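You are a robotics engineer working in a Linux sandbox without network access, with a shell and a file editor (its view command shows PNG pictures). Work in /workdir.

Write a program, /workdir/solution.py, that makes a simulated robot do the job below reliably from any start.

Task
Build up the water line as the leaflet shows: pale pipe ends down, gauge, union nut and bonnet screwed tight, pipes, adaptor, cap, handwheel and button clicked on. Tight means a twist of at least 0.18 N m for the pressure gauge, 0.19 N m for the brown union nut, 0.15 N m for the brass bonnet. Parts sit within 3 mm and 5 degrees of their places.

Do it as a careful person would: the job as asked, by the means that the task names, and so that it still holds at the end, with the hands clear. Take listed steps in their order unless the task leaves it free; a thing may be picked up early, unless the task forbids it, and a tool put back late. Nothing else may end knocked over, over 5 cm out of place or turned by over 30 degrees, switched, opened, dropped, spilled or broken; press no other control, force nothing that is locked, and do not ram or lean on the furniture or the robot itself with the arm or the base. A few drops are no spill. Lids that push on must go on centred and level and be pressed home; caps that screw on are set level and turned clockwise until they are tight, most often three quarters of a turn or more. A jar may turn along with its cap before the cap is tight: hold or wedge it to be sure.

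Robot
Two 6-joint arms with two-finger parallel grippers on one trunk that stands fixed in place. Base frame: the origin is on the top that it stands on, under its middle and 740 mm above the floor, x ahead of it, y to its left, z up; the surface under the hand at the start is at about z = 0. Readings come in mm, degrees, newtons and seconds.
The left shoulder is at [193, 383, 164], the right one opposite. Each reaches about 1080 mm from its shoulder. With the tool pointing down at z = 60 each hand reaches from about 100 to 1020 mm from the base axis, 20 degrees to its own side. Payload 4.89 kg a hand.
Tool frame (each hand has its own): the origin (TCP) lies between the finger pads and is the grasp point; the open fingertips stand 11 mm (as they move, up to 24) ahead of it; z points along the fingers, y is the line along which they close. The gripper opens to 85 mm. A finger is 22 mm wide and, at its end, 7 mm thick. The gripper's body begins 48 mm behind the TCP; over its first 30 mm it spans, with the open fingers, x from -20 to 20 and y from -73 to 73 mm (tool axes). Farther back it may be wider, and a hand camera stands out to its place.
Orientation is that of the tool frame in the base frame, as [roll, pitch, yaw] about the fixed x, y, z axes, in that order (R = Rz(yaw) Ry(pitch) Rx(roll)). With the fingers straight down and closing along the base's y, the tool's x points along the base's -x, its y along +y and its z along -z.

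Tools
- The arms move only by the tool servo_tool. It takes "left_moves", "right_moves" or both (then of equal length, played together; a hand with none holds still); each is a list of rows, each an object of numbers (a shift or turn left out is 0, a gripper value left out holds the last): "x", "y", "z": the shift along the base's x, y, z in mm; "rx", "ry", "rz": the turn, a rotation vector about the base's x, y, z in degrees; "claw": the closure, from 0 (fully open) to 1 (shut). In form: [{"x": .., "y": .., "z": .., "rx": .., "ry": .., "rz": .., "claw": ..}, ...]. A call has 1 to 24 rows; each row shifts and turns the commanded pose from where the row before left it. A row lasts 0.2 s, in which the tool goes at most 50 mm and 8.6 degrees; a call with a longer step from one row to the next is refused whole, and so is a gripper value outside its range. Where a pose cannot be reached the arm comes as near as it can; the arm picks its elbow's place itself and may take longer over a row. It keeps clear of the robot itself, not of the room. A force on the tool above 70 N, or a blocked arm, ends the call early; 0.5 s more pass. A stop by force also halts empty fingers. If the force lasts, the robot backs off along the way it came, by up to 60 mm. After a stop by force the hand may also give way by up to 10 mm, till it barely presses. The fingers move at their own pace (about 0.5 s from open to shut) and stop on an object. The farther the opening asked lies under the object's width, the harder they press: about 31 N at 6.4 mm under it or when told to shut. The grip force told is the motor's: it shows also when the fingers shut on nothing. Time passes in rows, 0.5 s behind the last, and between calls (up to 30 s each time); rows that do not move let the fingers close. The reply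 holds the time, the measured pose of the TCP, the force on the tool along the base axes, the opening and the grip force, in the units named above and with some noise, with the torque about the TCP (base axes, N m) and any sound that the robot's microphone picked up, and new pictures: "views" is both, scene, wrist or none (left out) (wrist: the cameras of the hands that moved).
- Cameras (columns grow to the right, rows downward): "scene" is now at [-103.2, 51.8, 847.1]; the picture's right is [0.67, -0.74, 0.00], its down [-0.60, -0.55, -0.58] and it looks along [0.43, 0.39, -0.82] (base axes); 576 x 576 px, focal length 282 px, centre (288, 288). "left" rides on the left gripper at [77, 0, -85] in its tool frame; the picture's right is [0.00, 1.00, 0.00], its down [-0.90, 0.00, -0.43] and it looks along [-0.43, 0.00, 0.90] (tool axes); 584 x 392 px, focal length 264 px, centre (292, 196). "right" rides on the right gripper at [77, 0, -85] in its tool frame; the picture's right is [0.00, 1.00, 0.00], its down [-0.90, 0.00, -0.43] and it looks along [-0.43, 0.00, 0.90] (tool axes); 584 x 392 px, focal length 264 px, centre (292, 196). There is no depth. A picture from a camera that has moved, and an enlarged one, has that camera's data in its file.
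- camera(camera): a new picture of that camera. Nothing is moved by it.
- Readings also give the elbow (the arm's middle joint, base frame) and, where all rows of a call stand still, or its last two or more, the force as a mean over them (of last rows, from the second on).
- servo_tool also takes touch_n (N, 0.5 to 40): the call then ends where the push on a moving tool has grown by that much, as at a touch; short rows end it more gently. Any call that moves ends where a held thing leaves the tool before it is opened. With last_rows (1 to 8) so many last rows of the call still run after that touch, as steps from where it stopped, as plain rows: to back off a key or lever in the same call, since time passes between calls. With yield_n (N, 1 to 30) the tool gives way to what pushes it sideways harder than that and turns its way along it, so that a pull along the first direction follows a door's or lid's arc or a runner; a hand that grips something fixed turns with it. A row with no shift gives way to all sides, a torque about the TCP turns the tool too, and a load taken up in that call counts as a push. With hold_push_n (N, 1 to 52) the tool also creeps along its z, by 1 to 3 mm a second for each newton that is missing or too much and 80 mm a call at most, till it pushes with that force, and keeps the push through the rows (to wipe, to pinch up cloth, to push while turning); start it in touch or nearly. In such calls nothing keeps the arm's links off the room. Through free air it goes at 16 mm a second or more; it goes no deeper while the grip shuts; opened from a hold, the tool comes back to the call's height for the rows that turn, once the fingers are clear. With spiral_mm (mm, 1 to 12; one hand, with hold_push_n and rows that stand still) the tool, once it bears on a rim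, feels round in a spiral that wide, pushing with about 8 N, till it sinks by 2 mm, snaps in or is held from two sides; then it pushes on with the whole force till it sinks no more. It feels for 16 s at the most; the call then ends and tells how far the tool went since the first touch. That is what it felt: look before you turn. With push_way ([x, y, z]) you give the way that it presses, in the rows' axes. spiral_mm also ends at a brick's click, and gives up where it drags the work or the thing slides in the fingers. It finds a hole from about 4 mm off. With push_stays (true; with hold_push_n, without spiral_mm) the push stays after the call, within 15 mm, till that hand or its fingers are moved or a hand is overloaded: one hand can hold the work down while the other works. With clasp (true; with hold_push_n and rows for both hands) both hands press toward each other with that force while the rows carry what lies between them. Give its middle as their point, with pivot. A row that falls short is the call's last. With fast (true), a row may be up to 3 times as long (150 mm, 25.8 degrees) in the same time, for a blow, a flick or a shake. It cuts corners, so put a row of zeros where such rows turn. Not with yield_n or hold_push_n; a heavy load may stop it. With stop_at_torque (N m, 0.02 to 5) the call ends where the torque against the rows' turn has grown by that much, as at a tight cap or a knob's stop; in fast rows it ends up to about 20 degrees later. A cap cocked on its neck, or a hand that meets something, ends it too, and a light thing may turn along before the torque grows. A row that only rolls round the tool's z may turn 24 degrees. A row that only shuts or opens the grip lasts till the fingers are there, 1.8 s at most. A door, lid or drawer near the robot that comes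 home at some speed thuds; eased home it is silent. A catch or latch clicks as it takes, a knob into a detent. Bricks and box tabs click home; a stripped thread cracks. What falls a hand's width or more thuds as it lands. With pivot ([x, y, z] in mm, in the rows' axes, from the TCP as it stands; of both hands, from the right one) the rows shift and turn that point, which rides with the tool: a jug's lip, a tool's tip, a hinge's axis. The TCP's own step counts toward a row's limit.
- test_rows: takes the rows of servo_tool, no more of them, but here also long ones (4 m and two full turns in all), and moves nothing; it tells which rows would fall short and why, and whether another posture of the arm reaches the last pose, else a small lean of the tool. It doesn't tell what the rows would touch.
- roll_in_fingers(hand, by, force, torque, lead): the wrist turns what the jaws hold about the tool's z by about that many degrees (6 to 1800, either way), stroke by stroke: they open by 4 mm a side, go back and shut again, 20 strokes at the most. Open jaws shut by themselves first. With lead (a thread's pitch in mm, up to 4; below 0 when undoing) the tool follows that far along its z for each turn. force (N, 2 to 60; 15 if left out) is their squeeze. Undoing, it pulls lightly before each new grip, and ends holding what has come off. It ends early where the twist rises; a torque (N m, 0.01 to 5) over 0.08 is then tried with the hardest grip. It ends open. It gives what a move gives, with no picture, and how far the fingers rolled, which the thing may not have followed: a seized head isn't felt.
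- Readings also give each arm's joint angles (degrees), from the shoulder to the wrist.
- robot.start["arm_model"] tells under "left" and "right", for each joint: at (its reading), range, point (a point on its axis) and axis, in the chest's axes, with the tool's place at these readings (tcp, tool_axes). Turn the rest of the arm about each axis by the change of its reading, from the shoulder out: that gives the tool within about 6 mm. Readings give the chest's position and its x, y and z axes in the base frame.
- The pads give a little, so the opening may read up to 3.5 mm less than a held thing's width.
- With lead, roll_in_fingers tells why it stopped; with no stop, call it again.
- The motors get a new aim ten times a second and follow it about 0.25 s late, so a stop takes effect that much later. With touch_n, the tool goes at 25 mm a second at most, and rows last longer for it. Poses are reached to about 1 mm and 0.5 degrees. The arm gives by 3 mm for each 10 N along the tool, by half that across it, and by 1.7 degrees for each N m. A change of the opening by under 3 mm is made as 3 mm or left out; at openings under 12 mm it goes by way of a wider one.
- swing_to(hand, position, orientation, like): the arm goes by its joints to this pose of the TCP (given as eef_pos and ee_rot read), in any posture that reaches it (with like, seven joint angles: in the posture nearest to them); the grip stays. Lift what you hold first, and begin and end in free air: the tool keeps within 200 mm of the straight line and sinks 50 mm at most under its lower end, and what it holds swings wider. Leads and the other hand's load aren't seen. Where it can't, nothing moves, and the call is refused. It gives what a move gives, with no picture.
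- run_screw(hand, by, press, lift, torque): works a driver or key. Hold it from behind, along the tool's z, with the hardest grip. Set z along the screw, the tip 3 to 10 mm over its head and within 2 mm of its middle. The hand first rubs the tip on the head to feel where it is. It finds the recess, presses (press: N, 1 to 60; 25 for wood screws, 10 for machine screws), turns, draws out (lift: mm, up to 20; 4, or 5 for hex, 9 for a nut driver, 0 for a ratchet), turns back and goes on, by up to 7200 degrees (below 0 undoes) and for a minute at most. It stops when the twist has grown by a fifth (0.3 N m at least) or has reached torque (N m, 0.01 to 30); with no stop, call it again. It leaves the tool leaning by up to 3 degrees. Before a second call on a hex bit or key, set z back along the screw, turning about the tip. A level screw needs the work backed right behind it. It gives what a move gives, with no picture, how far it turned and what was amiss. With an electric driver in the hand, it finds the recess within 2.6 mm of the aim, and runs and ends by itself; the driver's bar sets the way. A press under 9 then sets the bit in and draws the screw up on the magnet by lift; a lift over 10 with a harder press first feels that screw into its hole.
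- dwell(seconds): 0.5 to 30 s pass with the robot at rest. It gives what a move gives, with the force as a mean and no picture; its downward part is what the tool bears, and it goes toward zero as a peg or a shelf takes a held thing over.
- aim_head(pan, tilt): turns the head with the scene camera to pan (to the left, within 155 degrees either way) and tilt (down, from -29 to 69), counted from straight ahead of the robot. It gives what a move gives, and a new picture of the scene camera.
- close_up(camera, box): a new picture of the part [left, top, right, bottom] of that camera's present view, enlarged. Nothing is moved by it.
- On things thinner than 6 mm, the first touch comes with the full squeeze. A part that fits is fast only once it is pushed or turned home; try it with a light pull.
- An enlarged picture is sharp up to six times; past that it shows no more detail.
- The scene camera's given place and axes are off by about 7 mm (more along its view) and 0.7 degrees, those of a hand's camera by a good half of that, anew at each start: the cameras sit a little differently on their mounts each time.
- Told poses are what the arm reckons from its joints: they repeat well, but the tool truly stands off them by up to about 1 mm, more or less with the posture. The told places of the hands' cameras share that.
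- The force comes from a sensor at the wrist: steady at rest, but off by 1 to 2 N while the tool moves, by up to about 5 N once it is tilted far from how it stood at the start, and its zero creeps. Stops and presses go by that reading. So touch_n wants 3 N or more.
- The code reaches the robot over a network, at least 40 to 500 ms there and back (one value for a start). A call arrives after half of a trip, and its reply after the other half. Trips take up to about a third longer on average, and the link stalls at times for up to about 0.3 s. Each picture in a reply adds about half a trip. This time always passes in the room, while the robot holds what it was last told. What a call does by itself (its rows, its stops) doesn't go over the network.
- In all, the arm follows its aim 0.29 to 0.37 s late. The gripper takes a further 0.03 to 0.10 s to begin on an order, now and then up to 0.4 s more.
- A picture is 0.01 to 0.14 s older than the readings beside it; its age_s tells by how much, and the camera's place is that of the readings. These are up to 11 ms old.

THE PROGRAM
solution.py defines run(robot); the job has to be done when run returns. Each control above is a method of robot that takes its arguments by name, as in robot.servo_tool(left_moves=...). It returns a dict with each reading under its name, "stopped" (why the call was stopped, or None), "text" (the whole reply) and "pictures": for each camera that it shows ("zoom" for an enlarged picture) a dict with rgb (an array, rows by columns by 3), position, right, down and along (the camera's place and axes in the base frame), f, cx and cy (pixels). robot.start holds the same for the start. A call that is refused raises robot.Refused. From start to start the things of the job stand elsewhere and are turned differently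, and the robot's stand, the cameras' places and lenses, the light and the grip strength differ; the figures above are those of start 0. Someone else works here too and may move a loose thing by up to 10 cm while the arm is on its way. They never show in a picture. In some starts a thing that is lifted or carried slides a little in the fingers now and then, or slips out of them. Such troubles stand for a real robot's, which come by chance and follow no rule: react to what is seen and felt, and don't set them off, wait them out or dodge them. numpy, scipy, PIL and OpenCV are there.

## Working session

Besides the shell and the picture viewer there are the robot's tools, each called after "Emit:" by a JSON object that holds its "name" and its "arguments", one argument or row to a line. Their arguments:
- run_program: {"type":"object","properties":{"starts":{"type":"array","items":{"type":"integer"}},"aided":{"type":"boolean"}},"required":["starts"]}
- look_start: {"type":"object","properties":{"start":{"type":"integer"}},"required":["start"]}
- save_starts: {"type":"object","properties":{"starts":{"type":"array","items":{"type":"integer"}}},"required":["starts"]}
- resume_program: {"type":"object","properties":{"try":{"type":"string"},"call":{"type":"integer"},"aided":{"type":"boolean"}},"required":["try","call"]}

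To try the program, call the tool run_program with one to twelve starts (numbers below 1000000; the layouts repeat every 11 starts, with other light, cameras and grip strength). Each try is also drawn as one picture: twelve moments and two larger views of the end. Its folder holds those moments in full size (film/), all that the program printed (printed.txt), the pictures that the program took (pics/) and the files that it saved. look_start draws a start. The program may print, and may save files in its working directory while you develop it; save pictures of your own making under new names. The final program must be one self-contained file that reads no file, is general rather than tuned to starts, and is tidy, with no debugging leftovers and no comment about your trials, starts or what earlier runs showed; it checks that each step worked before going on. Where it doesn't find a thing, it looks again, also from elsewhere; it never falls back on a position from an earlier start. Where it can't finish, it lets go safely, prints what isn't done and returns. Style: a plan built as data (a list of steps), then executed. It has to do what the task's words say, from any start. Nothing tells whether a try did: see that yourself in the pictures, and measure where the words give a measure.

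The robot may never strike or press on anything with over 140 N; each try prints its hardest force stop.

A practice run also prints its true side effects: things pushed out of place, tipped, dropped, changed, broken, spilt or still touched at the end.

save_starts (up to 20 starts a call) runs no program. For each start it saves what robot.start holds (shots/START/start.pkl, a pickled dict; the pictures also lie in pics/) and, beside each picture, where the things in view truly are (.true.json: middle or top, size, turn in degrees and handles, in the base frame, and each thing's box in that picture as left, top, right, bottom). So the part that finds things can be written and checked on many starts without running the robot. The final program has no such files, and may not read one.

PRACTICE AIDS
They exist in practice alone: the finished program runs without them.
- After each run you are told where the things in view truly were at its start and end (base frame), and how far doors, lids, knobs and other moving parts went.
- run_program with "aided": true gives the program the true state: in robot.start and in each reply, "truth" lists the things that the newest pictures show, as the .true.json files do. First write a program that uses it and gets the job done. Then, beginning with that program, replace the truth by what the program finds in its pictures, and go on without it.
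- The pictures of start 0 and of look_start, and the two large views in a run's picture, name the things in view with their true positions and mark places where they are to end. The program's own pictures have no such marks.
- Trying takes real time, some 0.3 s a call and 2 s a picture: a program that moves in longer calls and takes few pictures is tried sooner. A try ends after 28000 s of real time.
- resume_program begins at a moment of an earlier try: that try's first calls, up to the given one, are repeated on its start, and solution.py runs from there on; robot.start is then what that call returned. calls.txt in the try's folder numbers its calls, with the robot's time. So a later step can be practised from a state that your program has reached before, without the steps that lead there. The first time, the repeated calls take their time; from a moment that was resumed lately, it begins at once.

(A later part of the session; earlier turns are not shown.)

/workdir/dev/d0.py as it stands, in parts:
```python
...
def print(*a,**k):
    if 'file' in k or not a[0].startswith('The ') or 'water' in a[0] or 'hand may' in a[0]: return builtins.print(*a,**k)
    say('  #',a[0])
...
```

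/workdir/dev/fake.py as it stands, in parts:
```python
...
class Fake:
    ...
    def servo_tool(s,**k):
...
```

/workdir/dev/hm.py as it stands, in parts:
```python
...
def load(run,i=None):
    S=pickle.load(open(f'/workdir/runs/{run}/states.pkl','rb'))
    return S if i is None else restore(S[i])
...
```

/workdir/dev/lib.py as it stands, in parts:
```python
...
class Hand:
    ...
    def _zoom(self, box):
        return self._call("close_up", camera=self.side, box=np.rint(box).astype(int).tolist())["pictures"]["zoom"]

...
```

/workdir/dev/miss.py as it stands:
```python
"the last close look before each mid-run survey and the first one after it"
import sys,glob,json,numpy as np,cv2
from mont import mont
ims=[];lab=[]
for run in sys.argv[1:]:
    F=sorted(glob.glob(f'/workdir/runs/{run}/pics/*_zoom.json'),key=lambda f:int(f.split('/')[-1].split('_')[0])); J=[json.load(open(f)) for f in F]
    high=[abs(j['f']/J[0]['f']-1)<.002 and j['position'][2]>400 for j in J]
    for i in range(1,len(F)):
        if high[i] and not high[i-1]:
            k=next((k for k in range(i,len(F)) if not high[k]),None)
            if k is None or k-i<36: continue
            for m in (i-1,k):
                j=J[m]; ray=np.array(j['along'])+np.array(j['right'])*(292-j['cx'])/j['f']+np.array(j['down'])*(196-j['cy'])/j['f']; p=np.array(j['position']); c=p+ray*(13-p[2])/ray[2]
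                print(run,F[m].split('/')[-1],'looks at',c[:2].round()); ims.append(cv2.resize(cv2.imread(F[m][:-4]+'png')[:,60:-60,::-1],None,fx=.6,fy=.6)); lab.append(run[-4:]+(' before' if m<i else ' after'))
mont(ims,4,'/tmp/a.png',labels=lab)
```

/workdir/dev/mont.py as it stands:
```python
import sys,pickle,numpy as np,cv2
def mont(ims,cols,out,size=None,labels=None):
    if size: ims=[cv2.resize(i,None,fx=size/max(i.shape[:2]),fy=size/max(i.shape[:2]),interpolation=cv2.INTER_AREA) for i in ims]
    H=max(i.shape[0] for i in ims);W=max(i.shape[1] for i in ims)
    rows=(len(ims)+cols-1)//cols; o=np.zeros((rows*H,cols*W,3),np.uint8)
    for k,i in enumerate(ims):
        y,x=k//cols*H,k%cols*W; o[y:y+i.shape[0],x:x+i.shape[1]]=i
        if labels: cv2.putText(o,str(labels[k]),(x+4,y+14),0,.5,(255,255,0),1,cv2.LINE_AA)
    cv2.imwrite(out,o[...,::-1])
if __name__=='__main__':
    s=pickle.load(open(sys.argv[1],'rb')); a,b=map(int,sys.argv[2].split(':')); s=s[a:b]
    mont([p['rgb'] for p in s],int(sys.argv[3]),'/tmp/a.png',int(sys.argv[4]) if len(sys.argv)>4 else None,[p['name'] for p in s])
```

```bash
cd /workdir; cat src/40_arm.py src/60_plan.py
```

```text
# ---------------------------------------------------------------- the arm

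FINGERS_DOWN = pitch(180)


def fingertips(opening):
    """How far the fingertips stand ahead of the TCP."""
    return float(np.sqrt(57 ** 2 - (opening / 2 - 4.5) ** 2) - 31.5)


def balls(points, radius):
    return np.c_[points, np.full(len(points), radius)]


def gaps(bodies, other):
    """How far each of many bodies of balls keeps from another one."""
    spans = (cdist(body[:, :3], other[:, :3]) - other[:, 3] - body[:, 3:] for body in bodies)
    return np.array([span.min(initial=np.inf) for span in spans])


def pad_points(opening):
    """Points on the two fingers, in the tool frame."""
    half, tip = opening / 2, fingertips(opening)
    pad = lattice(np.linspace(-11, 11, 7), half + np.array([0, 3.5, 7]), tip - np.array([0, 8, 20, 36]))
    back = lattice([-8, -3, 3, 8], [half + 13], tip - np.array([6, 16, 28]))
    finger = np.r_[pad, back]
    return np.r_[finger, finger * [1, -1, 1]]


def hand_balls(opening):
    """Balls (x, y, z, radius) that fill the hand behind the fingers, with its camera, in the tool frame."""
    half, tip = opening / 2, fingertips(opening)
    links = np.array([[0, half + 12, tip - 42], [0, half + 17, tip - 52], [0, 0.7 * half + 27, 0.5 * tip - 66],
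                      [0, 0.45 * half + 37, -80], [0, half / 2 + 6, tip - 58], [0, 20, -62], [0, 0, -62]])
    links = np.r_[links + [7, 0, 0], links - [7, 0, 0]]
    return np.r_[balls(np.r_[links, links * [1, -1, 1]], 14),
                 balls(lattice([0], [0], [-110, -140, -175, -210, -242, -265]), 46),
                 balls(lattice([68, 88], [-12, 12], [-97, -115]), 19),
                 balls(lattice([-43], [-10, 10], [-94, -120]), 19)]


def lowest_of_hand(tool, opening):
    hand = np.r_[hand_balls(opening), balls(pad_points(opening), -2)]
    return float(np.min(apply(tool, hand[:, :3])[:, 2] - hand[:, 3]))


class Arm:
    """Kinematics of one six-joint arm. Joint values come as rows of six; the left arm mirrors the right one."""

    UPPER, FORE, OFFSET, WRIST, TOOL, LINK = 425.0, 392.0, 134.0, 100.0, 242.0, 72.0
    LOW, HIGH = np.array([-165, -80, 12, -60, 18, -171]), np.array([165, 100, 162, 265, 162, 171])
    MAST = np.array([[-65.0, 0, 0], [-90.0, 0, 600]])

    def __init__(self, side, start):
        self.shoulder = np.array(start["chest position"]) + start["arm_model"][side]["point"][0]
        self.mirror = np.array([1, 1 if side == "right" else -1, 1])
        self.halts = np.empty((0, 6))      # the joint values at which the controller would not go on

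    def _links(self, joints):
        """The shoulder's axis, the upper arm, the forearm, the way of the wrist's link, and the tool's x and z."""
        pan, lift, elbow, bend, swing, roll = np.radians(joints).T[..., None]
        ahead = np.c_[np.cos(pan), np.sin(pan), 0 * pan]
        aside = np.cross(UP, ahead)
        dip = lift + elbow - bend
        link = ahead * np.cos(dip) - UP * np.sin(dip)
        z = aside * np.cos(swing) - (UP * np.cos(dip) + ahead * np.sin(dip)) * np.sin(swing)
        x = -link * np.cos(roll) - np.cross(z, link) * np.sin(roll)
        upper = self.UPPER * (ahead * np.sin(lift) + UP * np.cos(lift))
        fore = self.FORE * (ahead * np.sin(lift + elbow) + UP * np.cos(lift + elbow))
        return [vector * self.mirror for vector in (aside, upper, fore, link, x, z)]

    def tool(self, joints):
        """The tool's pose for each row of joint values."""
        aside, upper, fore, link, x, z = self._links(joints)
        tcp = self.shoulder + upper + fore + self.OFFSET * aside + self.WRIST * link + self.TOOL * z
        frames = np.tile(np.eye(4), (len(joints), 1, 1))
        frames[:, :3] = np.stack([x, np.cross(z, x), z, tcp], -1)
        return frames

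    def joints(self, frames):
        """Joint values for each tool pose, elbow up; a row of NaN where it is out of reach."""
        frames = np.asarray(frames)
        x, z = frames[:, :3, 0] * self.mirror, frames[:, :3, 2] * self.mirror
        centre = (frames[:, :3, 3] - self.shoulder) * self.mirror - self.TOOL * z
        with np.errstate(invalid="ignore"):
            span = np.hypot(centre[:, 0], centre[:, 1])
            pan = np.arctan2(centre[:, 1], centre[:, 0]) - np.arcsin(self.OFFSET / span)
            ahead = np.c_[np.cos(pan), np.sin(pan), 0 * pan]
            swing = np.arccos(dot(z, np.cross(UP, ahead)))
            dip = np.arctan2(-dot(z, ahead), -z[:, 2])
            link = ahead * np.cos(dip)[:, None] - UP * np.sin(dip)[:, None]
            out, up = dot(centre - self.WRIST * link, ahead), centre[:, 2] - self.WRIST * link[:, 2]
            elbow = np.arccos((out ** 2 + up ** 2 - self.UPPER ** 2 - self.FORE ** 2) / (2 * self.UPPER * self.FORE))
            lift = np.arctan2(out, up) - np.arctan2(self.FORE * np.sin(elbow), self.UPPER + self.FORE * np.cos(elbow))
            roll = np.arctan2(-dot(x, np.cross(z, link)), -dot(x, link))
            joints = np.degrees(np.c_[pan, lift, elbow, lift + elbow - dip, swing, roll])
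            joints[~((joints > self.LOW) & (joints < self.HIGH)).all(1) | (span < self.OFFSET + 20)] = np.nan
        return joints

    def link_balls(self, joints):
        """Centres of balls of the radius LINK that fill the arm from the elbow to the wrist."""
        aside, upper, fore, link = self._links(joints)[:4]
        shares = [(0, 138, 0), (0, 60, 0), (0, 0, 0), (0.2, 0, 0), (0.4, 0, 0), (0.6, 0, 0), (0.8, 0, 0),
                  (1.03, -10, 0), (1, 60, 0), (1, 134, -20), (1, 134, 40)]
        return np.stack([self.shoulder + upper + a * fore + b * aside + c * link for a, b, c in shares], 1)

    def upper_gap(self, joints, columns):
        """How far the shoulder's housing and the upper arm keep from upright columns (x, y, top, radius)."""
        aside, upper = (vector[:, None] for vector in self._links(joints)[:2])
        shares = np.array([[0, 158], [0, 120], [0.13, 138], [0.26, 138], [0.4, 138], [0.55, 138]])
        offsets = (self.shoulder + shares[:, :1] * upper + shares[:, 1:] * aside)[:, :, None] - columns[:, :3]
        beside, above = norm(offsets[..., :2]) - columns[:, 3], offsets[..., 2]
        return np.hypot(np.maximum(beside, 0), np.maximum(above, 0)).min((1, 2), initial=np.inf) - 62

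    def body(self, joints, opening):
        """For each row of joint values, balls (x, y, z, radius) that fill the whole arm with room to spare."""
        aside, upper = self._links(joints)[:2]
        shares = np.r_[[[0, 0, -100], [0, 0, 0], [0, 70, 0]], lattice([0, 0.25, 0.5, 0.75], [138], [0])]
        near = np.stack([self.shoulder + a * upper + b * aside + c * UP for a, b, c in shares], 1)
        fingers = lattice([-5, 5], np.array([-1, 1]) * (opening / 2 + 5), fingertips(opening) - np.array([6, 18, 30]))
        hand = np.r_[hand_balls(opening), balls(fingers, 10)]
        centres = np.concatenate([apply_all(self.tool(joints), hand[:, :3]), near, self.link_balls(joints)], 1)
        radii = np.r_[hand[:, 3], np.full(centres.shape[1] - len(hand), self.LINK + 8)]
        return np.dstack([centres, np.tile(radii, (len(joints), 1))])

    def covers(self, joints, points):
        """Which of the points (one list for each row of joint values) lie in the base, shoulder or upper arm."""
        aside, upper = (vector[:, None] for vector in self._links(joints)[:2])
        root = self.shoulder + 138 * aside
        return (segment_distance(points, self.shoulder * [1, 1, 0], self.shoulder) < 78) \
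            | (segment_distance(points, self.shoulder, root) < 72) | (segment_distance(points, root, root + upper) < 72)

    def self_gap(self, joints, opening):
        """How much nearer the controller lets the arm come to the robot's own body."""
        aside, upper, fore, link, x, z = (vector[:, None] for vector in self._links(joints))
        wrist = self.shoulder + upper + fore + self.OFFSET * aside
        hand = np.array([[0, opening / 2 + 2, 2, 25], [0, -opening / 2 - 2, 2, 25], [84, 0, -102, 23],
                         [0, opening / 5 + 33, -53, 37], [0, -opening / 5 - 33, -53, 37], [0, 0, -150, 47],
                         [0, 0, -215, 47], [0, 0, -280, 47], [-43, 0, -110, 21]])
        centres = wrist + self.WRIST * link + hand[:, :1] * x + hand[:, 1:2] * np.cross(z, x) \
            + (self.TOOL + hand[:, 2:3]) * z
        centres = np.concatenate([centres, wrist + np.array([[13], [94]]) * link], 1)
        radii = np.r_[hand[:, 3], 75, 75]
        root = self.shoulder + 136 * aside
        body = np.minimum(segment_distance(centres, root, root + upper) - 78.5,
                          segment_distance(centres, self.shoulder * [1, 1, 0], self.shoulder) - 89)
        body = np.minimum(body, segment_distance(centres, *self.MAST) - 50) - radii
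        forearm = segment_distance(centres[:, :5], self.shoulder + upper, self.shoulder + upper + fore) - 50 - radii[:5]
        elbow = self.shoulder + upper + np.array([[0], [70], [140]]) * aside
        mast = segment_distance(np.concatenate([elbow, elbow[:, 2:] - 0.3 * upper], 1), *self.MAST) - 90
        return np.concatenate([body, forearm, mast], 1).min(1)


# ---------------------------------------------------------------- keeping clear

class Bench:
    """What stands on the bench: a height map of the fixed things, and the poses of the parts."""

    CELL = 2.0
    SIZE = (480, 1100)
    ORIGIN = np.array([-150.0, -1100.0])
    TALLEST = 280

    def __init__(self, bases):
        self.bases = bases
        self.level = 0.0
        self.manifold = None
        self.others = np.full(self.SIZE, self.TALLEST, np.int16)      # heights of all that is no part of the job
        self.places = {}
        self.fitted = []
        self.idle = np.empty((0, 4))      # balls that fill the arm which stands still

    @cached_property
    def cells(self):
        """The middle of each cell."""
        return (lattice(*map(np.arange, self.SIZE)).reshape(*self.SIZE, 2) + 0.5) * self.CELL + self.ORIGIN

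    def index(self, points):
        cells = np.clip((points[..., :2] - self.ORIGIN) / self.CELL, 0, np.array(self.SIZE) - 1).astype(int)
        return cells[..., 0], cells[..., 1]

    def port(self, port):
        return self.manifold @ port.frame

    def on_board(self, places, margin=0):
        return (np.abs((places - self.manifold[:2, 3]) @ self.manifold[:2, :2]) < np.add(BOARD[:2], margin)).all(-1)

    def ground(self, places):
        """The points of the bench's top, or of the board's, at these places."""
        return np.c_[places, self.level + BOARD[2] * self.on_board(places)]

    def built(self):
        """The cells under the manifold's board and under the arms' bases."""
        return np.any([self.on_board(self.cells, 4)] + [norm(self.cells - base[:2]) < 88 for base in self.bases], 0)

    def solids(self, but):
        """The ports and the fitted parts, each as (shape, pose), but for one."""
        return [(port.shape, self.port(port)) for port in PORTS if port is not but] \
            + [(part.shape, self.places[part]) for part in self.fitted if part is not but]

    def covered(self, margin):
        """The cells under the parts, or within a margin of them."""
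        cells = np.zeros(self.SIZE, np.uint8)
        for part, frame in self.places.items():
            cv2.fillConvexPoly(cells, cv2.convexHull(np.column_stack(self.index(apply(frame, part.skin))[::-1])), 1)
        return cv2.dilate(cells, disc_kernel(margin)) > 0

    def columns(self, finished=False):
        """The ports and what is on them, now or in the end, as upright columns (x, y, top, radius)."""
        ports = [(*self.port(port)[:2, 3], *((self.level + port.finished, 27) if finished else (port.RIM, port.outer)))
                 for port in PORTS if self.manifold is not None]
        parts = [(*apply(frame, part.shape.height * UP), part.shape.radius)
                 for part, frame in self.places.items() if frame[2, 3] > self.level + 50 and lean(frame) < 20]
        return np.reshape(ports + parts, (-1, 4))

    def heights(self, without=(), finished=False):
        """The height of each cell, without some parts, and if so asked with room for the finished line."""
        heights = self.others.copy()
        solids = [apply(frame, part.skin) for part, frame in self.places.items() if part not in without]
        if self.manifold is not None:
            solids += [disc(column[3]) + column[:3] for column in self.columns(finished)[:len(PORTS)]]
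            solids += [apply(self.manifold, lattice(np.arange(-w, w + 1), np.arange(-l, l + 1), [h]))
                       for w, l, h in (BOARD, RUN)]
        for points in solids:
            np.maximum.at(heights, self.index(points), np.rint(points[:, 2] - self.level).astype(np.int16))
        return heights


@cache
def disc(radius):
    points = lattice(*[np.linspace(-radius, radius, int(1.4 * radius) + 2)] * 2, [0])
    return points[norm(points) <= radius]


def disc_kernel(radius):
    return cv2.getStructuringElement(cv2.MORPH_ELLIPSE, (2 * int(radius / Bench.CELL) + 1,) * 2)


class Planner:
    """Tells which postures are clear of the bench's things and of the robot itself, and finds ways between them."""

    WIDEST = 44
    OVERHEAD = (700, 570)      # the room that is farther ahead and higher than this is not seen, and not entered
    DRAWN_IN = (-8, 86, 78, 90)      # the four middle joints with the hand high up, near the shoulder
    EFFORT = np.array([1.5, 1.5, 1.0, 0.8, 0.8, 0.5])

    def __init__(self, arm, bench, without=(), finished=False):
        self.arm, self.bench = arm, bench
        grown = [bench.heights(without, finished)]
        for count in range(self.WIDEST):
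            form = cv2.MORPH_CROSS if count % 2 else cv2.MORPH_RECT
            grown.append(cv2.dilate(grown[-1], cv2.getStructuringElement(form, (3, 3))))
        self.grown, self.columns = np.stack(grown), bench.columns(finished)
        pans = np.arange(-180.0, 181)
        barred = pans[arm.upper_gap(np.c_[pans, np.zeros((len(pans), 5))], self.columns) < 2]
        self.pans = barred[barred < 0].max(initial=-180), barred[barred > 0].min(initial=180)

    def top(self, points, radius):
        """The greatest height within a radius of each point."""
        steps = np.minimum(np.rint(np.asarray(radius) / self.bench.CELL), self.WIDEST).astype(int)
        return self.grown[(steps, *self.bench.index(points))] + self.bench.level

    def _balls_clear(self, centres, radii):
        above = [centres[..., 2] - depth * radii > self.top(centres, width * radii)
                 for width, depth in ((0.5, 1), (0.85, 0.87), (1, 0.53))]
        return np.all(above + [norm(np.maximum(self.OVERHEAD - centres[..., ::2], 0)) > radii], (0, 2))

    def clear(self, joints, opening, margin, load=None, under=0.7):
        """Which rows of joint values keep this margin; fingers and load keep only 'under' to what lies below."""
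        result = (joints[:, 0] > self.pans[0]) & (joints[:, 0] < self.pans[1])
        result[result] = self.arm.self_gap(joints[result], opening) > 1.5 * margin - 5
        if result.any():
            frames, hand = self.arm.tool(joints[result]), hand_balls(opening)
            tips = pad_points(opening) if load is None else np.r_[pad_points(opening), load]
            tips, centres = apply_all(frames, tips), apply_all(frames, hand[:, :3])
            result[result] = (tips[..., 2] - under > self.top(tips, margin)).all(1) \
                & self._balls_clear(centres, hand[:, 3] + margin) \
                & self._balls_clear(self.arm.link_balls(joints[result]), np.array(Arm.LINK + margin))
            result[result] = (gaps(self.arm.body(joints[result], opening), self.bench.idle) > margin) \
                & (self.arm.upper_gap(joints[result], self.columns) > 2)
        return result

    def in_sight(self, eyes, joints, target, nearest):
        """Which camera places see a target past the things farther than 'nearest' from it, and past the arm."""
        line = target + np.linspace(0, 1, 40)[:, None] * (eyes[:, None] - target)
        hidden = (line[..., 2] < self.top(line, 6)) & (norm((line - target)[..., :2]) > nearest)
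        return ~(hidden | self.arm.covers(joints, line)).any(1)

    def rate(self, stops, opening, start=None):
        """The cost of each series of tool poses (first axis: the series): infinite unless all of it is clear."""
        count, length = stops.shape[:2]
        joints = self.arm.joints(stops.reshape(-1, 4, 4)).reshape(count, length, 6)
        passing = np.abs(np.diff(joints, axis=1)).max((1, 2), initial=0) < 60
        cost = np.full(count, np.inf)
        for margin, price in ((2, 60), (4, 25), (8, 8), (14, 0)):
            for stop in range(length):
                passing[passing] = self.clear(joints[passing, stop], opening, margin)
            cost[passing] = price
        cost += np.maximum(0, np.abs(joints[..., 4] - 90).max(1) - 45)
        cost += 100 * (np.abs(joints[:, :, None] - self.arm.halts).max(3) < 10).any(1).sum(1)
        if start is not None:
            cost += 0.03 * np.abs(joints[:, -1] - start) @ self.EFFORT
        return np.nan_to_num(cost, nan=np.inf, posinf=np.inf)

    def between(self, start, end):
        """Joint values along the direct way, close enough to be checked and to be sent as rows."""
        tcp = self.arm.tool(np.linspace(start, end, 5))[:, :3, 3]
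        count = max(np.abs(end - start).max() / 3, norm(np.diff(tcp, axis=0)).sum() / 12)
        return np.linspace(start, end, int(count) + 2)[1:]

    def way(self, start, goal, opening, load=None):
        """Joint values along a clear way, or None. It leads by raised and halfway poses where it has to."""
        ends = self.arm.tool(np.array([start, goal]))
        stops = [pose((0, 0, rise)) @ end for end in ends for rise in (30, 70, 120, 190)]
        stops += [end @ along(-back) for end in ends for back in (50, 110)]
        drawn_in = np.linspace(start, goal, 3)
        drawn_in[:, 1:5] = self.DRAWN_IN
        nodes = np.r_[[start, goal], self.arm.joints(stops), drawn_in]
        random = np.random.default_rng(0)
        for margin, extra in ((16, 6), (8, 20), (4, 40), (2, 60)):
            blend = start + random.uniform(0, 1, (extra, 1)) * (goal - start)
            frames = self.arm.tool(blend)
            frames[:, :3, 3] += random.uniform([-40, -90, 20], [160, 90, 220], (extra, 3))
            nodes = np.r_[nodes, self.arm.joints(frames)]
            nodes = nodes[np.isfinite(nodes[:, 0])]
            way = self._search(nodes, opening, load, margin)
            if way is not None:
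                return way
        return None

    def _search(self, nodes, opening, load, margin):
        """The cheapest chain of direct ways from the first node to the second."""
        tcp = self.arm.tool(nodes)[:, :3, 3]
        usable = self.clear(nodes, opening, margin, load, margin)
        usable[1] = True
        lengths = norm((nodes[:, None] - nodes) * self.EFFORT) + 0.2 * norm(tcp[:, None] - tcp)
        queue, reached = [(0.0, 0.0, 0, 0)], {}
        while queue:
            _, cost, node, parent = heapq.heappop(queue)
            if node in reached:
                continue
            piece = self.between(nodes[parent], nodes[node]) if node else np.empty((0, 6))
            if node and not self._piece_clear(piece, nodes[:2], opening, load, margin):
                continue
            reached[node] = np.r_[reached.get(parent, piece), piece]
            if node == 1:
                return reached[node]
            for other in np.flatnonzero(usable):
                total = cost + lengths[node, other] + 3
                heapq.heappush(queue, (total + lengths[other, 1], total, other, node))
        return None

    def _piece_clear(self, piece, ends, opening, load, margin):
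        """The margin holds along the way; close to the two ends, which are given, a small one does."""
        tight = piece[~self.clear(piece, opening, margin, load, margin)]
        shifts = norm(self.arm.tool(tight)[:, None, :3, 3] - self.arm.tool(ends)[:, :3, 3])
        near = (shifts < 45) & (np.abs(tight[:, None] - ends).max(2) < 25)
        return near.any(1).all() and self.clear(tight, opening, 1.5, load).all()
```

```bash
cd /workdir; awk '$4!="close_up"' runs/042_start1011/calls.txt | sed -n 20,110p | tr '\n' ';'; echo; cd dev; python miss.py 042_start1011
```

```text
52 72.7 s servo_tool;57 79.9 s servo_tool;58 81.2 s servo_tool;63 85.4 s servo_tool;68 91.7 s servo_tool;73 101.5 s servo_tool;74 107.2 s servo_tool;75 110.0 s servo_tool;79 114.9 s servo_tool;83 119.3 s servo_tool;87 125.8 s servo_tool;88 130.9 s servo_tool;92 135.2 s servo_tool;96 141.7 s servo_tool;97 143.0 s servo_tool;101 175.9 s servo_tool;102 177.0 s servo_tool;104 178.6 s servo_tool;105 180.1 s servo_tool;106 184.0 s servo_tool;107 185.2 s servo_tool;108 186.7 s servo_tool;109 188.8 s servo_tool;110 191.3 s servo_tool;113 195.4 s servo_tool;114 201.0 s servo_tool;115 202.7 s servo_tool;116 203.9 s servo_tool;117 206.0 s servo_tool;118 207.9 s servo_tool;120 213.7 s servo_tool;122 218.8 s servo_tool;123 220.1 s servo_tool;125 222.1 s servo_tool;126 225.8 s servo_tool;127 226.9 s servo_tool;128 227.9 s servo_tool;129 229.2 s servo_tool;130 231.1 s servo_tool;131 232.4 s servo_tool;132 236.1 s servo_tool;137 241.8 s servo_tool;142 245.9 s servo_tool;147 250.4 s servo_tool;152 254.7 s servo_tool;157 261.8 s servo_tool;158 264.1 s servo_tool;163 271.2 s servo_tool;164 272.4 s servo_tool;169 279.6 s servo_tool;170 280.8 s servo_tool;175 285.2 s servo_tool;180 292.3 s servo_tool;181 295.6 s servo_tool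;186 302.8 s servo_tool;187 307.2 s servo_tool;192 343.8 s servo_tool;193 344.9 s servo_tool;194 346.2 s servo_tool;196 348.2 s servo_tool;197 351.9 s servo_tool;198 353.4 s servo_tool;199 354.4 s servo_tool;200 356.1 s servo_tool;201 358.0 s servo_tool;202 359.2 s servo_tool;203 365.0 s servo_tool;208 369.1 s servo_tool;213 373.7 s servo_tool;218 377.9 s servo_tool;223 385.1 s servo_tool;224 387.4 s servo_tool;229 392.9 s servo_tool;234 399.9 s servo_tool;235 402.8 s servo_tool;240 410.0 s servo_tool;241 411.2 s servo_tool;246 415.7 s servo_tool;251 422.9 s servo_tool;252 426.2 s servo_tool;257 433.2 s servo_tool;258 437.7 s servo_tool;263 474.3 s servo_tool;264 475.4 s servo_tool;265 476.8 s servo_tool;267 478.9 s servo_tool;268 482.6 s servo_tool;269 483.8 s servo_tool;270 484.9 s servo_tool;271 486.2 s servo_tool;272 488.0 s servo_tool;
042_start1011 149_zoom.json looks at [ 209. -166.]
042_start1011 226_zoom.json looks at [ 206. -167.]
042_start1011 226_zoom.json looks at [ 206. -167.]
042_start1011 302_zoom.json looks at [ 208. -169.]
042_start1011 302_zoom.json looks at [ 208. -169.]
042_start1011 464_zoom.json looks at [ 329. -327.]
042_start1011 469_zoom.json looks at [ 203. -173.]
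042_start1011 541_zoom.json looks at [ 208. -143.]
042_start1011 544_zoom.json looks at [ 212. -154.]
042_start1011 705_zoom.json looks at [ 329. -327.]
042_start1011 713_zoom.json looks at [ 203. -156.]
042_start1011 871_zoom.json looks at [ 329. -326.]
042_start1011 873_zoom.json looks at [ 285. -447.]
042_start1011 1029_zoom.json looks at [ 330. -326.]
```

```bash
cd /workdir; cat > dev/cl.py <<'E'
"close looks of a run between two picture numbers"
import sys,glob,json,numpy as np,cv2
from mont import mont
run,a,b=sys.argv[1],int(sys.argv[2]),int(sys.argv[3])
F=sorted(glob.glob(f'/workdir/runs/{run}/pics/*_zoom.json'),key=lambda f:int(f.split('/')[-1].split('_')[0])); J=[json.load(open(f)) for f in F]
ims=[];lab=[]
for f,j in zip(F,J):
    n=int(f.split('/')[-1].split('_')[0])
    if a<=n<=b and not (abs(j['f']/J[0]['f']-1)<.002 and j['position'][2]>400):
        ray=np.array(j['along'])+np.array(j['right'])*(292-j['cx'])/j['f']+np.array(j['down'])*(196-j['cy'])/j['f']; p=np.array(j['position']); c=p+ray*(6-p[2])/ray[2]
        print(n,'eye',p.round(),'looks at',c[:2].round(),'along',np.round(j['along'],2),'right',np.round(j['right'],2)); ims.append(cv2.resize(cv2.imread(f[:-4]+'png')[:,60:-60,::-1],None,fx=.8,fy=.8)); lab.append(str(n))
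mont(ims,4,'/tmp/a.png',labels=lab)
E
cd dev; python cl.py 042_start1011 140 720; sed -n 120,135p ../runs/042_start1011/calls.txt; ls ../runs/042_start1011/film
```

```text
143 eye [ 206. -372.  236.] looks at [ 322. -441.] along [ 0.43 -0.25 -0.86] right [0.51 0.86 0.  ]
145 eye [ 290. -585.  167.] looks at [ 292. -304.] along [ 0.01  0.87 -0.5 ] right [-1.    0.01 -0.  ]
149 eye [ 283. -148.  192.] looks at [ 207. -166.] along [-0.42 -0.11 -0.9 ] right [ 0.25 -0.97  0.  ]
226 eye [ 155. -113.  192.] looks at [ 208. -169.] along [ 0.3 -0.3 -0.9] right [0.71 0.7  0.  ]
302 eye [ 156. -114.  192.] looks at [ 210. -171.] along [ 0.3 -0.3 -0.9] right [0.71 0.71 0.  ]
464 eye [ 193. -325.  248.] looks at [ 333. -327.] along [ 0.5   0.   -0.86] right [0.01 1.   0.  ]
466 eye [ 286. -158.  179.] looks at [ 285. -458.] along [-0.   -0.86 -0.5 ] right [ 1. -0. -0.]
469 eye [ 151. -118.  191.] looks at [ 205. -175.] along [ 0.3  -0.31 -0.9 ] right [ 0.71  0.7  -0.  ]
541 eye [199. -54. 190.] looks at [ 208. -147.] along [ 0.04 -0.46 -0.89] right [-1.   -0.09  0.  ]
544 eye [ 230. -227.  192.] looks at [ 211. -151.] along [-0.11  0.42 -0.9 ] right [-0.97 -0.25  0.  ]
705 eye [ 192. -325.  249.] looks at [ 333. -327.] along [ 0.5  -0.   -0.86] right [0.01 1.   0.  ]
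707 eye [ 287. -159.  178.] looks at [ 286. -458.] along [-0.   -0.87 -0.5 ] right [ 1. -0.  0.]
710 eye [299. -90. 177.] looks at [ 200. -149.] along [-0.49 -0.28 -0.82] right [-0.5   0.87 -0.  ]
713 eye [ 130. -173.  191.] looks at [ 206. -155.] along [ 0.42  0.11 -0.9 ] right [-0.26  0.97 -0.  ]
120 213.7 s servo_tool
121 213.8 s close_up
122 218.8 s servo_tool
123 220.1 s servo_tool
124 220.2 s close_up
125 222.1 s servo_tool
126 225.8 s servo_tool
127 226.9 s servo_tool
128 227.9 s servo_tool
129 229.2 s servo_tool
130 231.1 s servo_tool
131 232.4 s servo_tool
132 236.1 s servo_tool
133 236.3 s close_up
134 236.5 s close_up
135 236.8 s close_up
00_0s.png
01_38s.png
02_92s.png
03_143s.png
04_231s.png
05_365s.png
06_600s.png
07_839s.png
08_1039s.png
09_1228s.png
10_1545s.png
11_1797s.png
```

View /tmp/a.png

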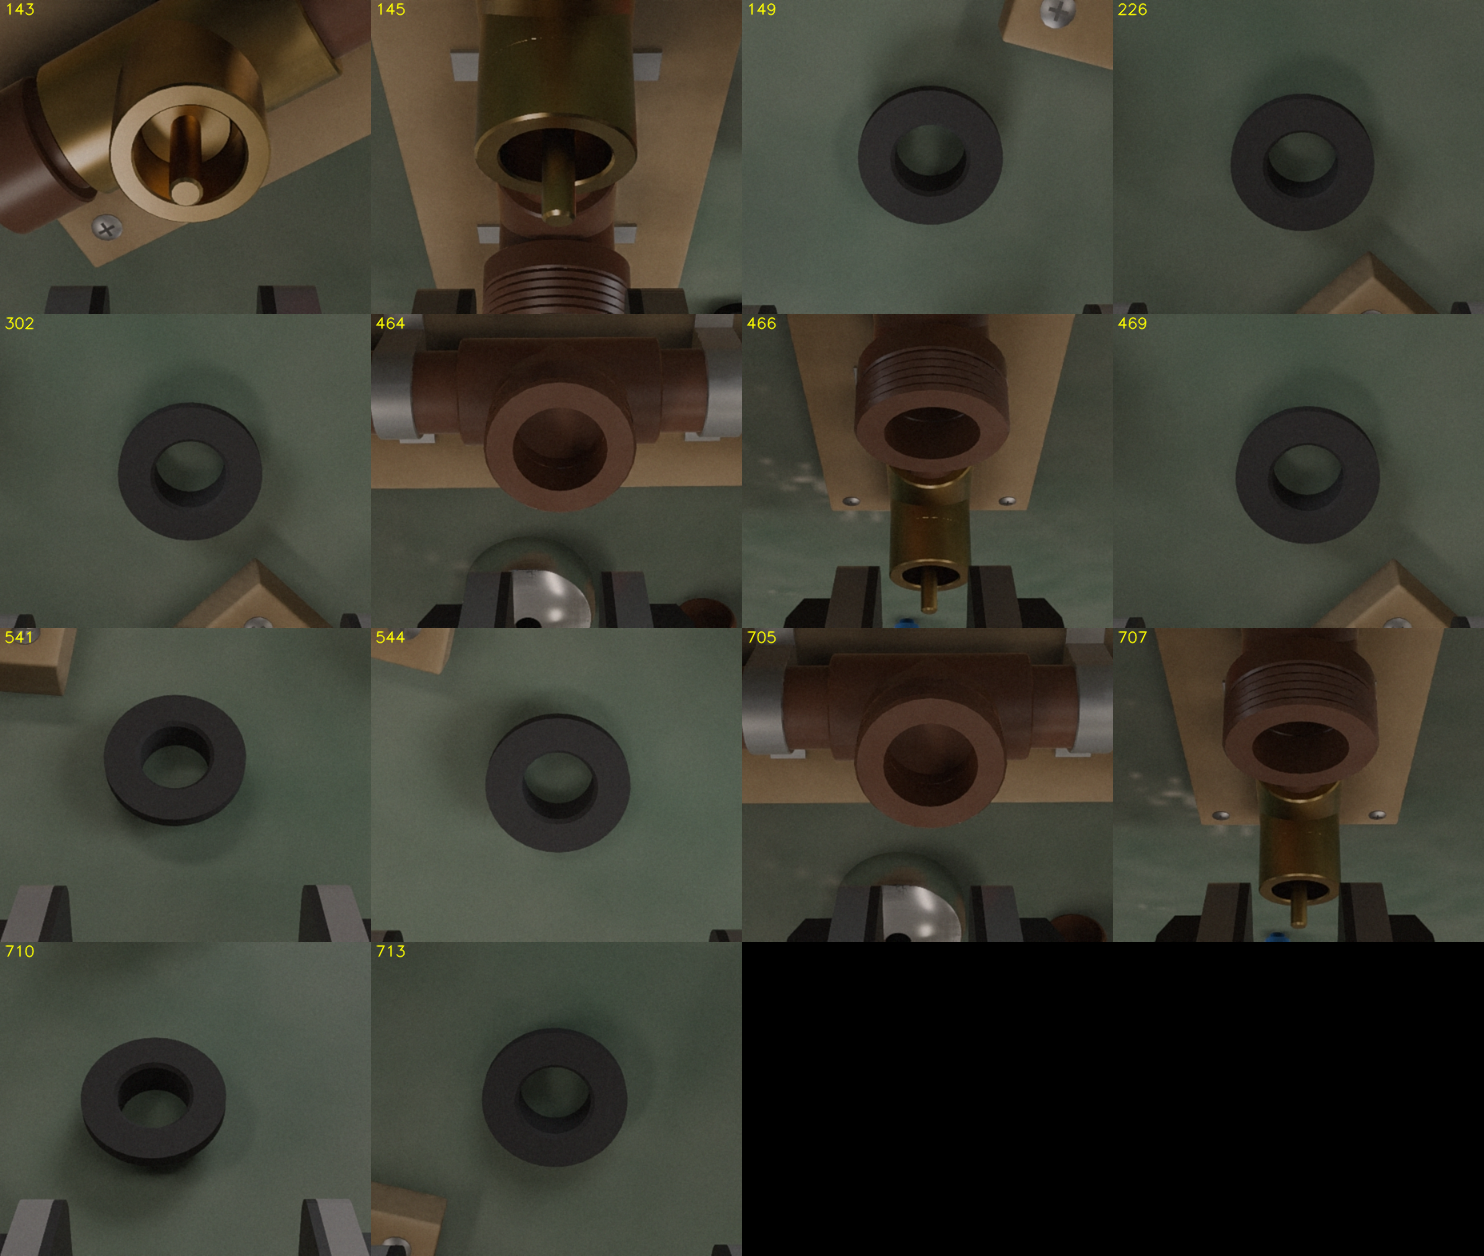

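```bash
cd /workdir; cp solution.py /tmp/final_040.py; cp -r src /tmp/src_040; cat > solution.py <<'E'
def run(robot):
    print(robot.start["text"])
    r = robot.camera(camera="right")
    r = robot.close_up(camera="right", box=[192, 150, 392, 330])
    r = robot.servo_tool(right_moves=[{"claw": 1 - 24 / 85}])
    print(r["text"])
    r = robot.close_up(camera="right", box=[192, 150, 392, 330])
    r = robot.dwell(seconds=1)
    print(r["text"])
E
cat dev/build.sh dev/d0.py
```

```text
#!/bin/bash
cd /workdir; python3 - "$@" <<'P'
import glob,sys,ast
src='\n\n\n'.join(open(f).read().strip('\n') for f in sorted(glob.glob('src/*.py')))+'\n'
open('dev/lib.py','w').write(src); full=src+''.join(open(f).read() for f in sys.argv[1:]); ast.parse(full); open('solution.py','w').write(full)
P
# ---- development wrapper: logs, keeps pictures, compares with the truth
import pickle,time,traceback,os
np.set_printoptions(suppress=True,precision=2,linewidth=200)
LOG=open('log.txt','w'); SHOTS=[]; CUR={}
def say(*a): print(f"{CUR.get('clock',0):.0f}",*a,file=LOG,flush=True)
def dump(v,**k): return dict(rgb=v.rgb,told=v.told,frame=v.frame,focal=v.focal,centre=v.centre,tool=v.tool,opening=v.opening,**k)
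class Log:
    def __init__(s,r): s.r=r; s.start=r.start; s.Refused=r.Refused; s.f=open('moves.txt','w'); s.n=0
    def __getattr__(s,n):
        def call(**k):
            r=getattr(s.r,n)(**k); s.n+=1; CUR['clock']=r.get('clock',CUR.get('clock',0)); CUR['call']=s.n
            if 'truth' in r: CUR['truth']=list({t['name']:t for t in CUR.get('truth',[])+r['truth']}.values())
            if n=='servo_tool':
                side='left' if 'left_moves' in k else 'right'; rows=k[side+'_moves']
                tot=[round(sum(w.get(a,0) for w in rows),1) for a in ('x','y','z','rx','ry','rz')]
                ex=[l for l in r['text'].split('\n') if l and not l.startswith(('left_','right_','chest','clock','left joints','right joints','head','stops so far'))]
                ex=[l for l in ex if 'as much as was asked' not in l]
                p=CUR.get('porter'); P=''
                if p and p.part is not None and p.hand.side==side:
                    T=pose(r[side+'_eef_pos'],Rotation.from_euler('xyz',r[side+'_ee_rot'],degrees=True).as_rotvec(degrees=True)); P=(invert(p.bench.manifold)@T@p.held)[:3,3].round(1)
                print(s.n,r['clock'],side[0],len(rows),tot,round(85*(1-rows[0]['claw']),1) if 'claw' in rows[0] else '',{a:b for a,b in k.items() if 'moves' not in a} or '','->',r[side+'_eef_pos'],'P',P,'F',r[side+'_ft_force'],'M',r[side+'_moment'][2],'w',r[side+'_width'],r[side+'_grasp_force'],'STOP' if r['stopped'] else '',ex or '',file=s.f,flush=True)
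                if ex and any(w in ' '.join(ex) for w in('leant','thud','crack','left the','blocked','above 70','reach')): say('  !!',s.n,ex)
            return r
        return call
_locate=locate
def locate(model,views,guess,*a,**k):
    f,sup=_locate(model,views,guess,*a,**k); who=sys._getframe(1).f_code.co_name
    if who in('make_out','in_hand','receiver','on_line'):
        part=next((p.name for p in PARTS if p.shape is model),'port'); c=apply(f,model.middle); t=next((t for t in CUR.get('truth',[]) if t['name']==part),None)
        d=c-apply(guess,model.middle)
        if who=='in_hand': d=d@views[0].tool[:3,:3]
        say(' ',who,part,'sup %.2f'%sup,'d',d.round(1),'lean %.1f'%lean(f),*(('| err',(c-t['centre']).round(0)[:2],'foot',t['foot_top_z'][0],'tilt',t['tilt']) if t else ()))
        for v in views: SHOTS.append(dump(v,tag=who,part=part,fit=f,guess=guess,sup=sup,clock=CUR['clock']))
    return f,sup
import sys
def wrap(cls,name,before=None,after=None):
    old=getattr(cls,name)
    def new(s,*a,**k):
        if before: before(s,*a,**k)
        r=old(s,*a,**k)
        if after: after(s,r,*a,**k)
        return r
    setattr(cls,name,new)
def state(sc): 
    b=sc.bench
    return dict(side=sc.hand.side,tone=sc.hand.tone,mount=sc.hand.mount,manifold=b.manifold,level=b.level,others=b.others,idle=b.idle,joints=sc.hand.joints,places={p.name:f for p,f in b.places.items()},fitted=[p.name for p in b.fitted],call=CUR['call'],start={k:v for k,v in CUR['start'].items() if k!='pictures'})
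STATES=[]
def before_do(s,step):
    CUR['porter']=s.porter; say('STEP',step.part.name,'call',CUR['call']); STATES.append(state(s.scout))
wrap(Fitter,'fit',before_do)
def rec(trouble): say('TROUBLE',repr(trouble)[:110],'call',CUR['call'],[f.name for f in traceback.extract_tb(trouble.__traceback__) if f.name not in('new','persist','attempt','again','<genexpr>')])
_again=again
def again(n,action):
    def logged(k):
        try: return action(k)
        except SETBACKS as t: rec(t); raise
    return _again(n,logged)
import builtins
def print(*a,**k):
    if 'file' in k or not a[0].startswith('The ') or 'water' in a[0] or 'hand may' in a[0]: return builtins.print(*a,**k)
    say('  #',a[0])
wrap(Fitter,'recover',lambda s,step:STATES.append(state(s.scout)))
wrap(Porter,'take',after=lambda s,r,part,grip,turn:say('  take',r,'slant %.0f'%slant(s.hand.pose),'w',s.hand.opening,s.hand.read('grasp_force')))
wrap(Fitter,'bring',after=lambda s,r,step:say('  in at %.1f (meets %.1f)'%(s.height,step.meets),'snaps',s.hand.snaps-s.snaps))
wrap(Fitter,'click',after=lambda s,r,step:say('  snaps',s.hand.snaps-s.snaps))
wrap(Porter,'plan_standing',after=lambda s,r,part,takes:say('  righting lean %.0f -> %.0f drop %.0f rest %d w %.0f'%(lean(s.bench.places[part]),lean(r[0].release),r[0].drop,r[0].rest,r[1].width)))
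wrap(Porter,'plan_dragging',after=lambda s,r,part:say('  drag',r[1],'slant %.0f'%slant(r[0])))
wrap(Porter,'stand',lambda s,part:(CUR.update(porter=s),say(' stand',part.name)))
wrap(Fitter,'holding_pose',after=lambda s,r,step:say('  holder z',r[:3,2],'slant %.0f'%slant(r)))
wrap(Scout,'chart_approach',after=lambda s,r:STATES.append(state(s)))
_twist=Hand.twist
SURV=[]
def charted(s,r,views,anew=True):
    b=s.bench; say(' chart',{p.name.split()[-1]:(*apply(f,p.shape.middle)[:2].round().astype(int).tolist(),round(lean(f)),round(q,2)) for q,p,f in s.found},'\n   missing',[p.name for p in PARTS if p not in b.places])
    n=len(SURV); SURV.append(0); pickle.dump(dict(state(s),shots=[dict(dump(v,side=s.hand.side,tag=''),rgb=cv2.imencode('.jpg',v.rgb,[1,97,cv2.IMWRITE_JPEG_SAMPLING_FACTOR,cv2.IMWRITE_JPEG_SAMPLING_FACTOR_444])[1]) for v in views]),open(f'survey{n}.pkl','wb'))
wrap(Scout,'chart',after=charted)
_run=run
def run(robot):
    CUR['start']=robot.start; t=time.process_time()
    try: _run(Log(robot))
    finally:
        for d in SHOTS: d['rgb']=cv2.imencode('.jpg',d['rgb'],[1,95,cv2.IMWRITE_JPEG_SAMPLING_FACTOR,cv2.IMWRITE_JPEG_SAMPLING_FACTOR_444])[1]
        pickle.dump(SHOTS,open('shots.pkl','wb')); pickle.dump(STATES,open('states.pkl','wb')); say('cpu',round(time.process_time()-t))
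```

Emit:
{"name": "resume_program", "arguments": {
  "try": "042_start1011",
  "call": 126,
  "aided": true
}}

```text
start 1011: the program ran to its end; ended at 230 s after 5 calls; force stops 0; side effects: wl gasket is still touched; picture: runs/043_start1011/film.png
truly, at the start (base frame, mm): orange strainer washer middle [179.0, -48.0, 8.0], turned 36.0 degrees; black union gasket middle [211.0, -167.0, 6.0], turned -14.0 degrees; brown union tail middle [164.0, -484.0, 18.0], turned -16.0 degrees; brass jumper middle [393.0, -402.0, 15.0], turned -42.0 degrees; chrome cover dome middle [392.0, -338.0, 12.0], turned -54.0 degrees; long brown pipe middle [280.0, -8.0, 13.0], turned -62.0 degrees; blue adaptor middle [125.0, -197.0, 17.0], turned 155.0 degrees; brown union nut middle [404.0, -197.0, 12.0], turned -179.0 degrees; pressure gauge middle [74.0, -291.0, 23.0], turned -72.0 degrees; short brown pipe middle [422.0, -267.0, 13.0], turned 4.0 degrees; red handwheel middle [206.0, -324.0, 11.0], turned -149.0 degrees; white test cap middle [331.0, -157.0, 13.0], turned -142.0 degrees; blue index button middle [275.0, -669.0, 7.0], turned 75.0 degrees; blue cement tile middle [305.0, -755.0, 8.0], turned 94.0 degrees; red cement tile middle [305.0, -840.0, 8.0], turned 177.0 degrees; red cement tile middle [390.0, -755.0, 8.0], turned -85.0 degrees
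truly, at the end (base frame, mm): orange strainer washer middle [179.0, -48.0, 8.0], turned 36.0 degrees; black union gasket middle [211.0, -167.0, 5.0], turned -15.0 degrees; chrome cover dome middle [392.0, -338.0, 12.0], turned -54.0 degrees; long brown pipe middle [280.0, -8.0, 13.0], turned -62.0 degrees; blue adaptor middle [125.0, -197.0, 17.0], turned 155.0 degrees; brown union nut middle [404.0, -197.0, 12.0], turned -179.0 degrees; pressure gauge middle [74.0, -291.0, 23.0], turned -72.0 degrees; short brown pipe middle [422.0, -267.0, 13.0], turned 4.0 degrees; red handwheel middle [206.0, -324.0, 11.0], turned -149.0 degrees; white test cap middle [331.0, -157.0, 13.0], turned -142.0 degrees; blue index button middle [275.0, -669.0, 7.0], turned 75.0 degrees; white dimmer knob middle [180.0, 70.0, 8.0], turned -90.0 degrees; orange socket tester middle [250.0, 75.0, 35.0], turned -90.0 degrees; blue dimmer module middle [180.0, 140.0, 21.0], turned -85.0 degrees; white cover plate middle [335.0, 185.0, 6.0], turned -95.0 degrees; white switch module middle [180.0, 220.0, 15.0], turned -96.0 degrees
clock: 225.8
left_eef_pos: [300.5, 759.4, 369.7]
left_ee_rot: [-179.8, 0.0, 179.8]
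left_ft_force: [-0.4, -0.6, 0.2]
left_moment: [0.1, -0.06, 0.0]
left_width: 13.9
left_grasp_force: 0.1
left_joint angles: [-73.5, -13.1, 0.0, 98.1, 84.8, 89.9, -73.7]
left_elbow: [40.1, 325.9, 577.9]
right_eef_pos: [210.4, -167.5, 31.4]
right_ee_rot: [180.0, -0.2, 14.8]
right_ft_force: [-0.2, 0.0, 0.4]
right_moment: [0.01, -0.03, -0.01]
right_width: 47.9
right_grasp_force: 0.0
right_joint angles: [32.2, -11.1, 0.0, 152.8, 141.9, 90.1, -162.6]
right_elbow: [-13.1, -458.0, 580.9]
right joints allow a turn about the tool's z of: [330.0, -10.0]
chest position: [-0.0, 0.1, 164.0]
chest axes: [[1.0, 0.0, 0.0], [0.0, 1.0, 0.0], [0.0, 0.0, 1.0]]
clock: 227.5
left_eef_pos: [300.5, 759.4, 369.7]
left_ee_rot: [-179.8, 0.0, 179.8]
left_ft_force: [-0.5, -0.7, -0.6]
left_mean force: [-0.47, -0.74, -0.51]
left_moment: [0.09, -0.09, -0.01]
left_width: 13.9
left_grasp_force: 0.1
left_joint angles: [-73.5, -13.1, 0.0, 98.1, 84.8, 89.9, -73.7]
left_elbow: [40.1, 325.9, 577.9]
right_eef_pos: [211.0, -167.1, 34.6]
right_ee_rot: [-179.6, 0.0, 14.7]
right_ft_force: [-1.3, -0.2, 8.4]
right_mean force: [-1.25, -0.64, 6.92]
right_moment: [-0.07, 0.01, -0.01]
right_width: 24.1
right_grasp_force: 0.2
right_joint angles: [31.8, -11.8, 0.0, 152.6, 140.9, 89.6, -162.9]
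right_elbow: [-17.1, -460.1, 579.9]
right joints allow a turn about the tool's z of: [330.0, -10.0]
chest position: [-0.0, 0.1, 164.0]
chest axes: [[1.0, 0.0, 0.0001], [0.0, 1.0, -0.0001], [-0.0001, 0.0001, 1.0]]
clock: 229.4
left_eef_pos: [300.5, 759.4, 369.7]
left_ee_rot: [-179.8, 0.0, 179.8]
left_ft_force: [-0.7, -0.7, -0.6]
left_mean force: [-0.5, -0.71, -0.65]
left_moment: [0.1, -0.11, 0.0]
left_width: 13.9
left_grasp_force: 0.1
left_joint angles: [-73.5, -13.1, 0.0, 98.1, 84.8, 89.9, -73.7]
left_elbow: [40.1, 325.9, 577.9]
right_eef_pos: [211.0, -167.0, 34.6]
right_ee_rot: [-179.6, 0.0, 14.7]
right_ft_force: [-1.3, -0.4, 8.8]
right_mean force: [-1.46, -0.45, 8.84]
right_moment: [-0.09, 0.03, -0.02]
right_width: 24.1
right_grasp_force: 0.0
right_joint angles: [31.8, -11.8, 0.0, 152.5, 140.9, 89.6, -162.9]
right_elbow: [-17.1, -460.1, 579.9]
chest position: [-0.0, 0.1, 164.0]
chest axes: [[1.0, 0.0, 0.0001], [0.0, 1.0, -0.0001], [-0.0001, 0.0001, 1.0]]
```

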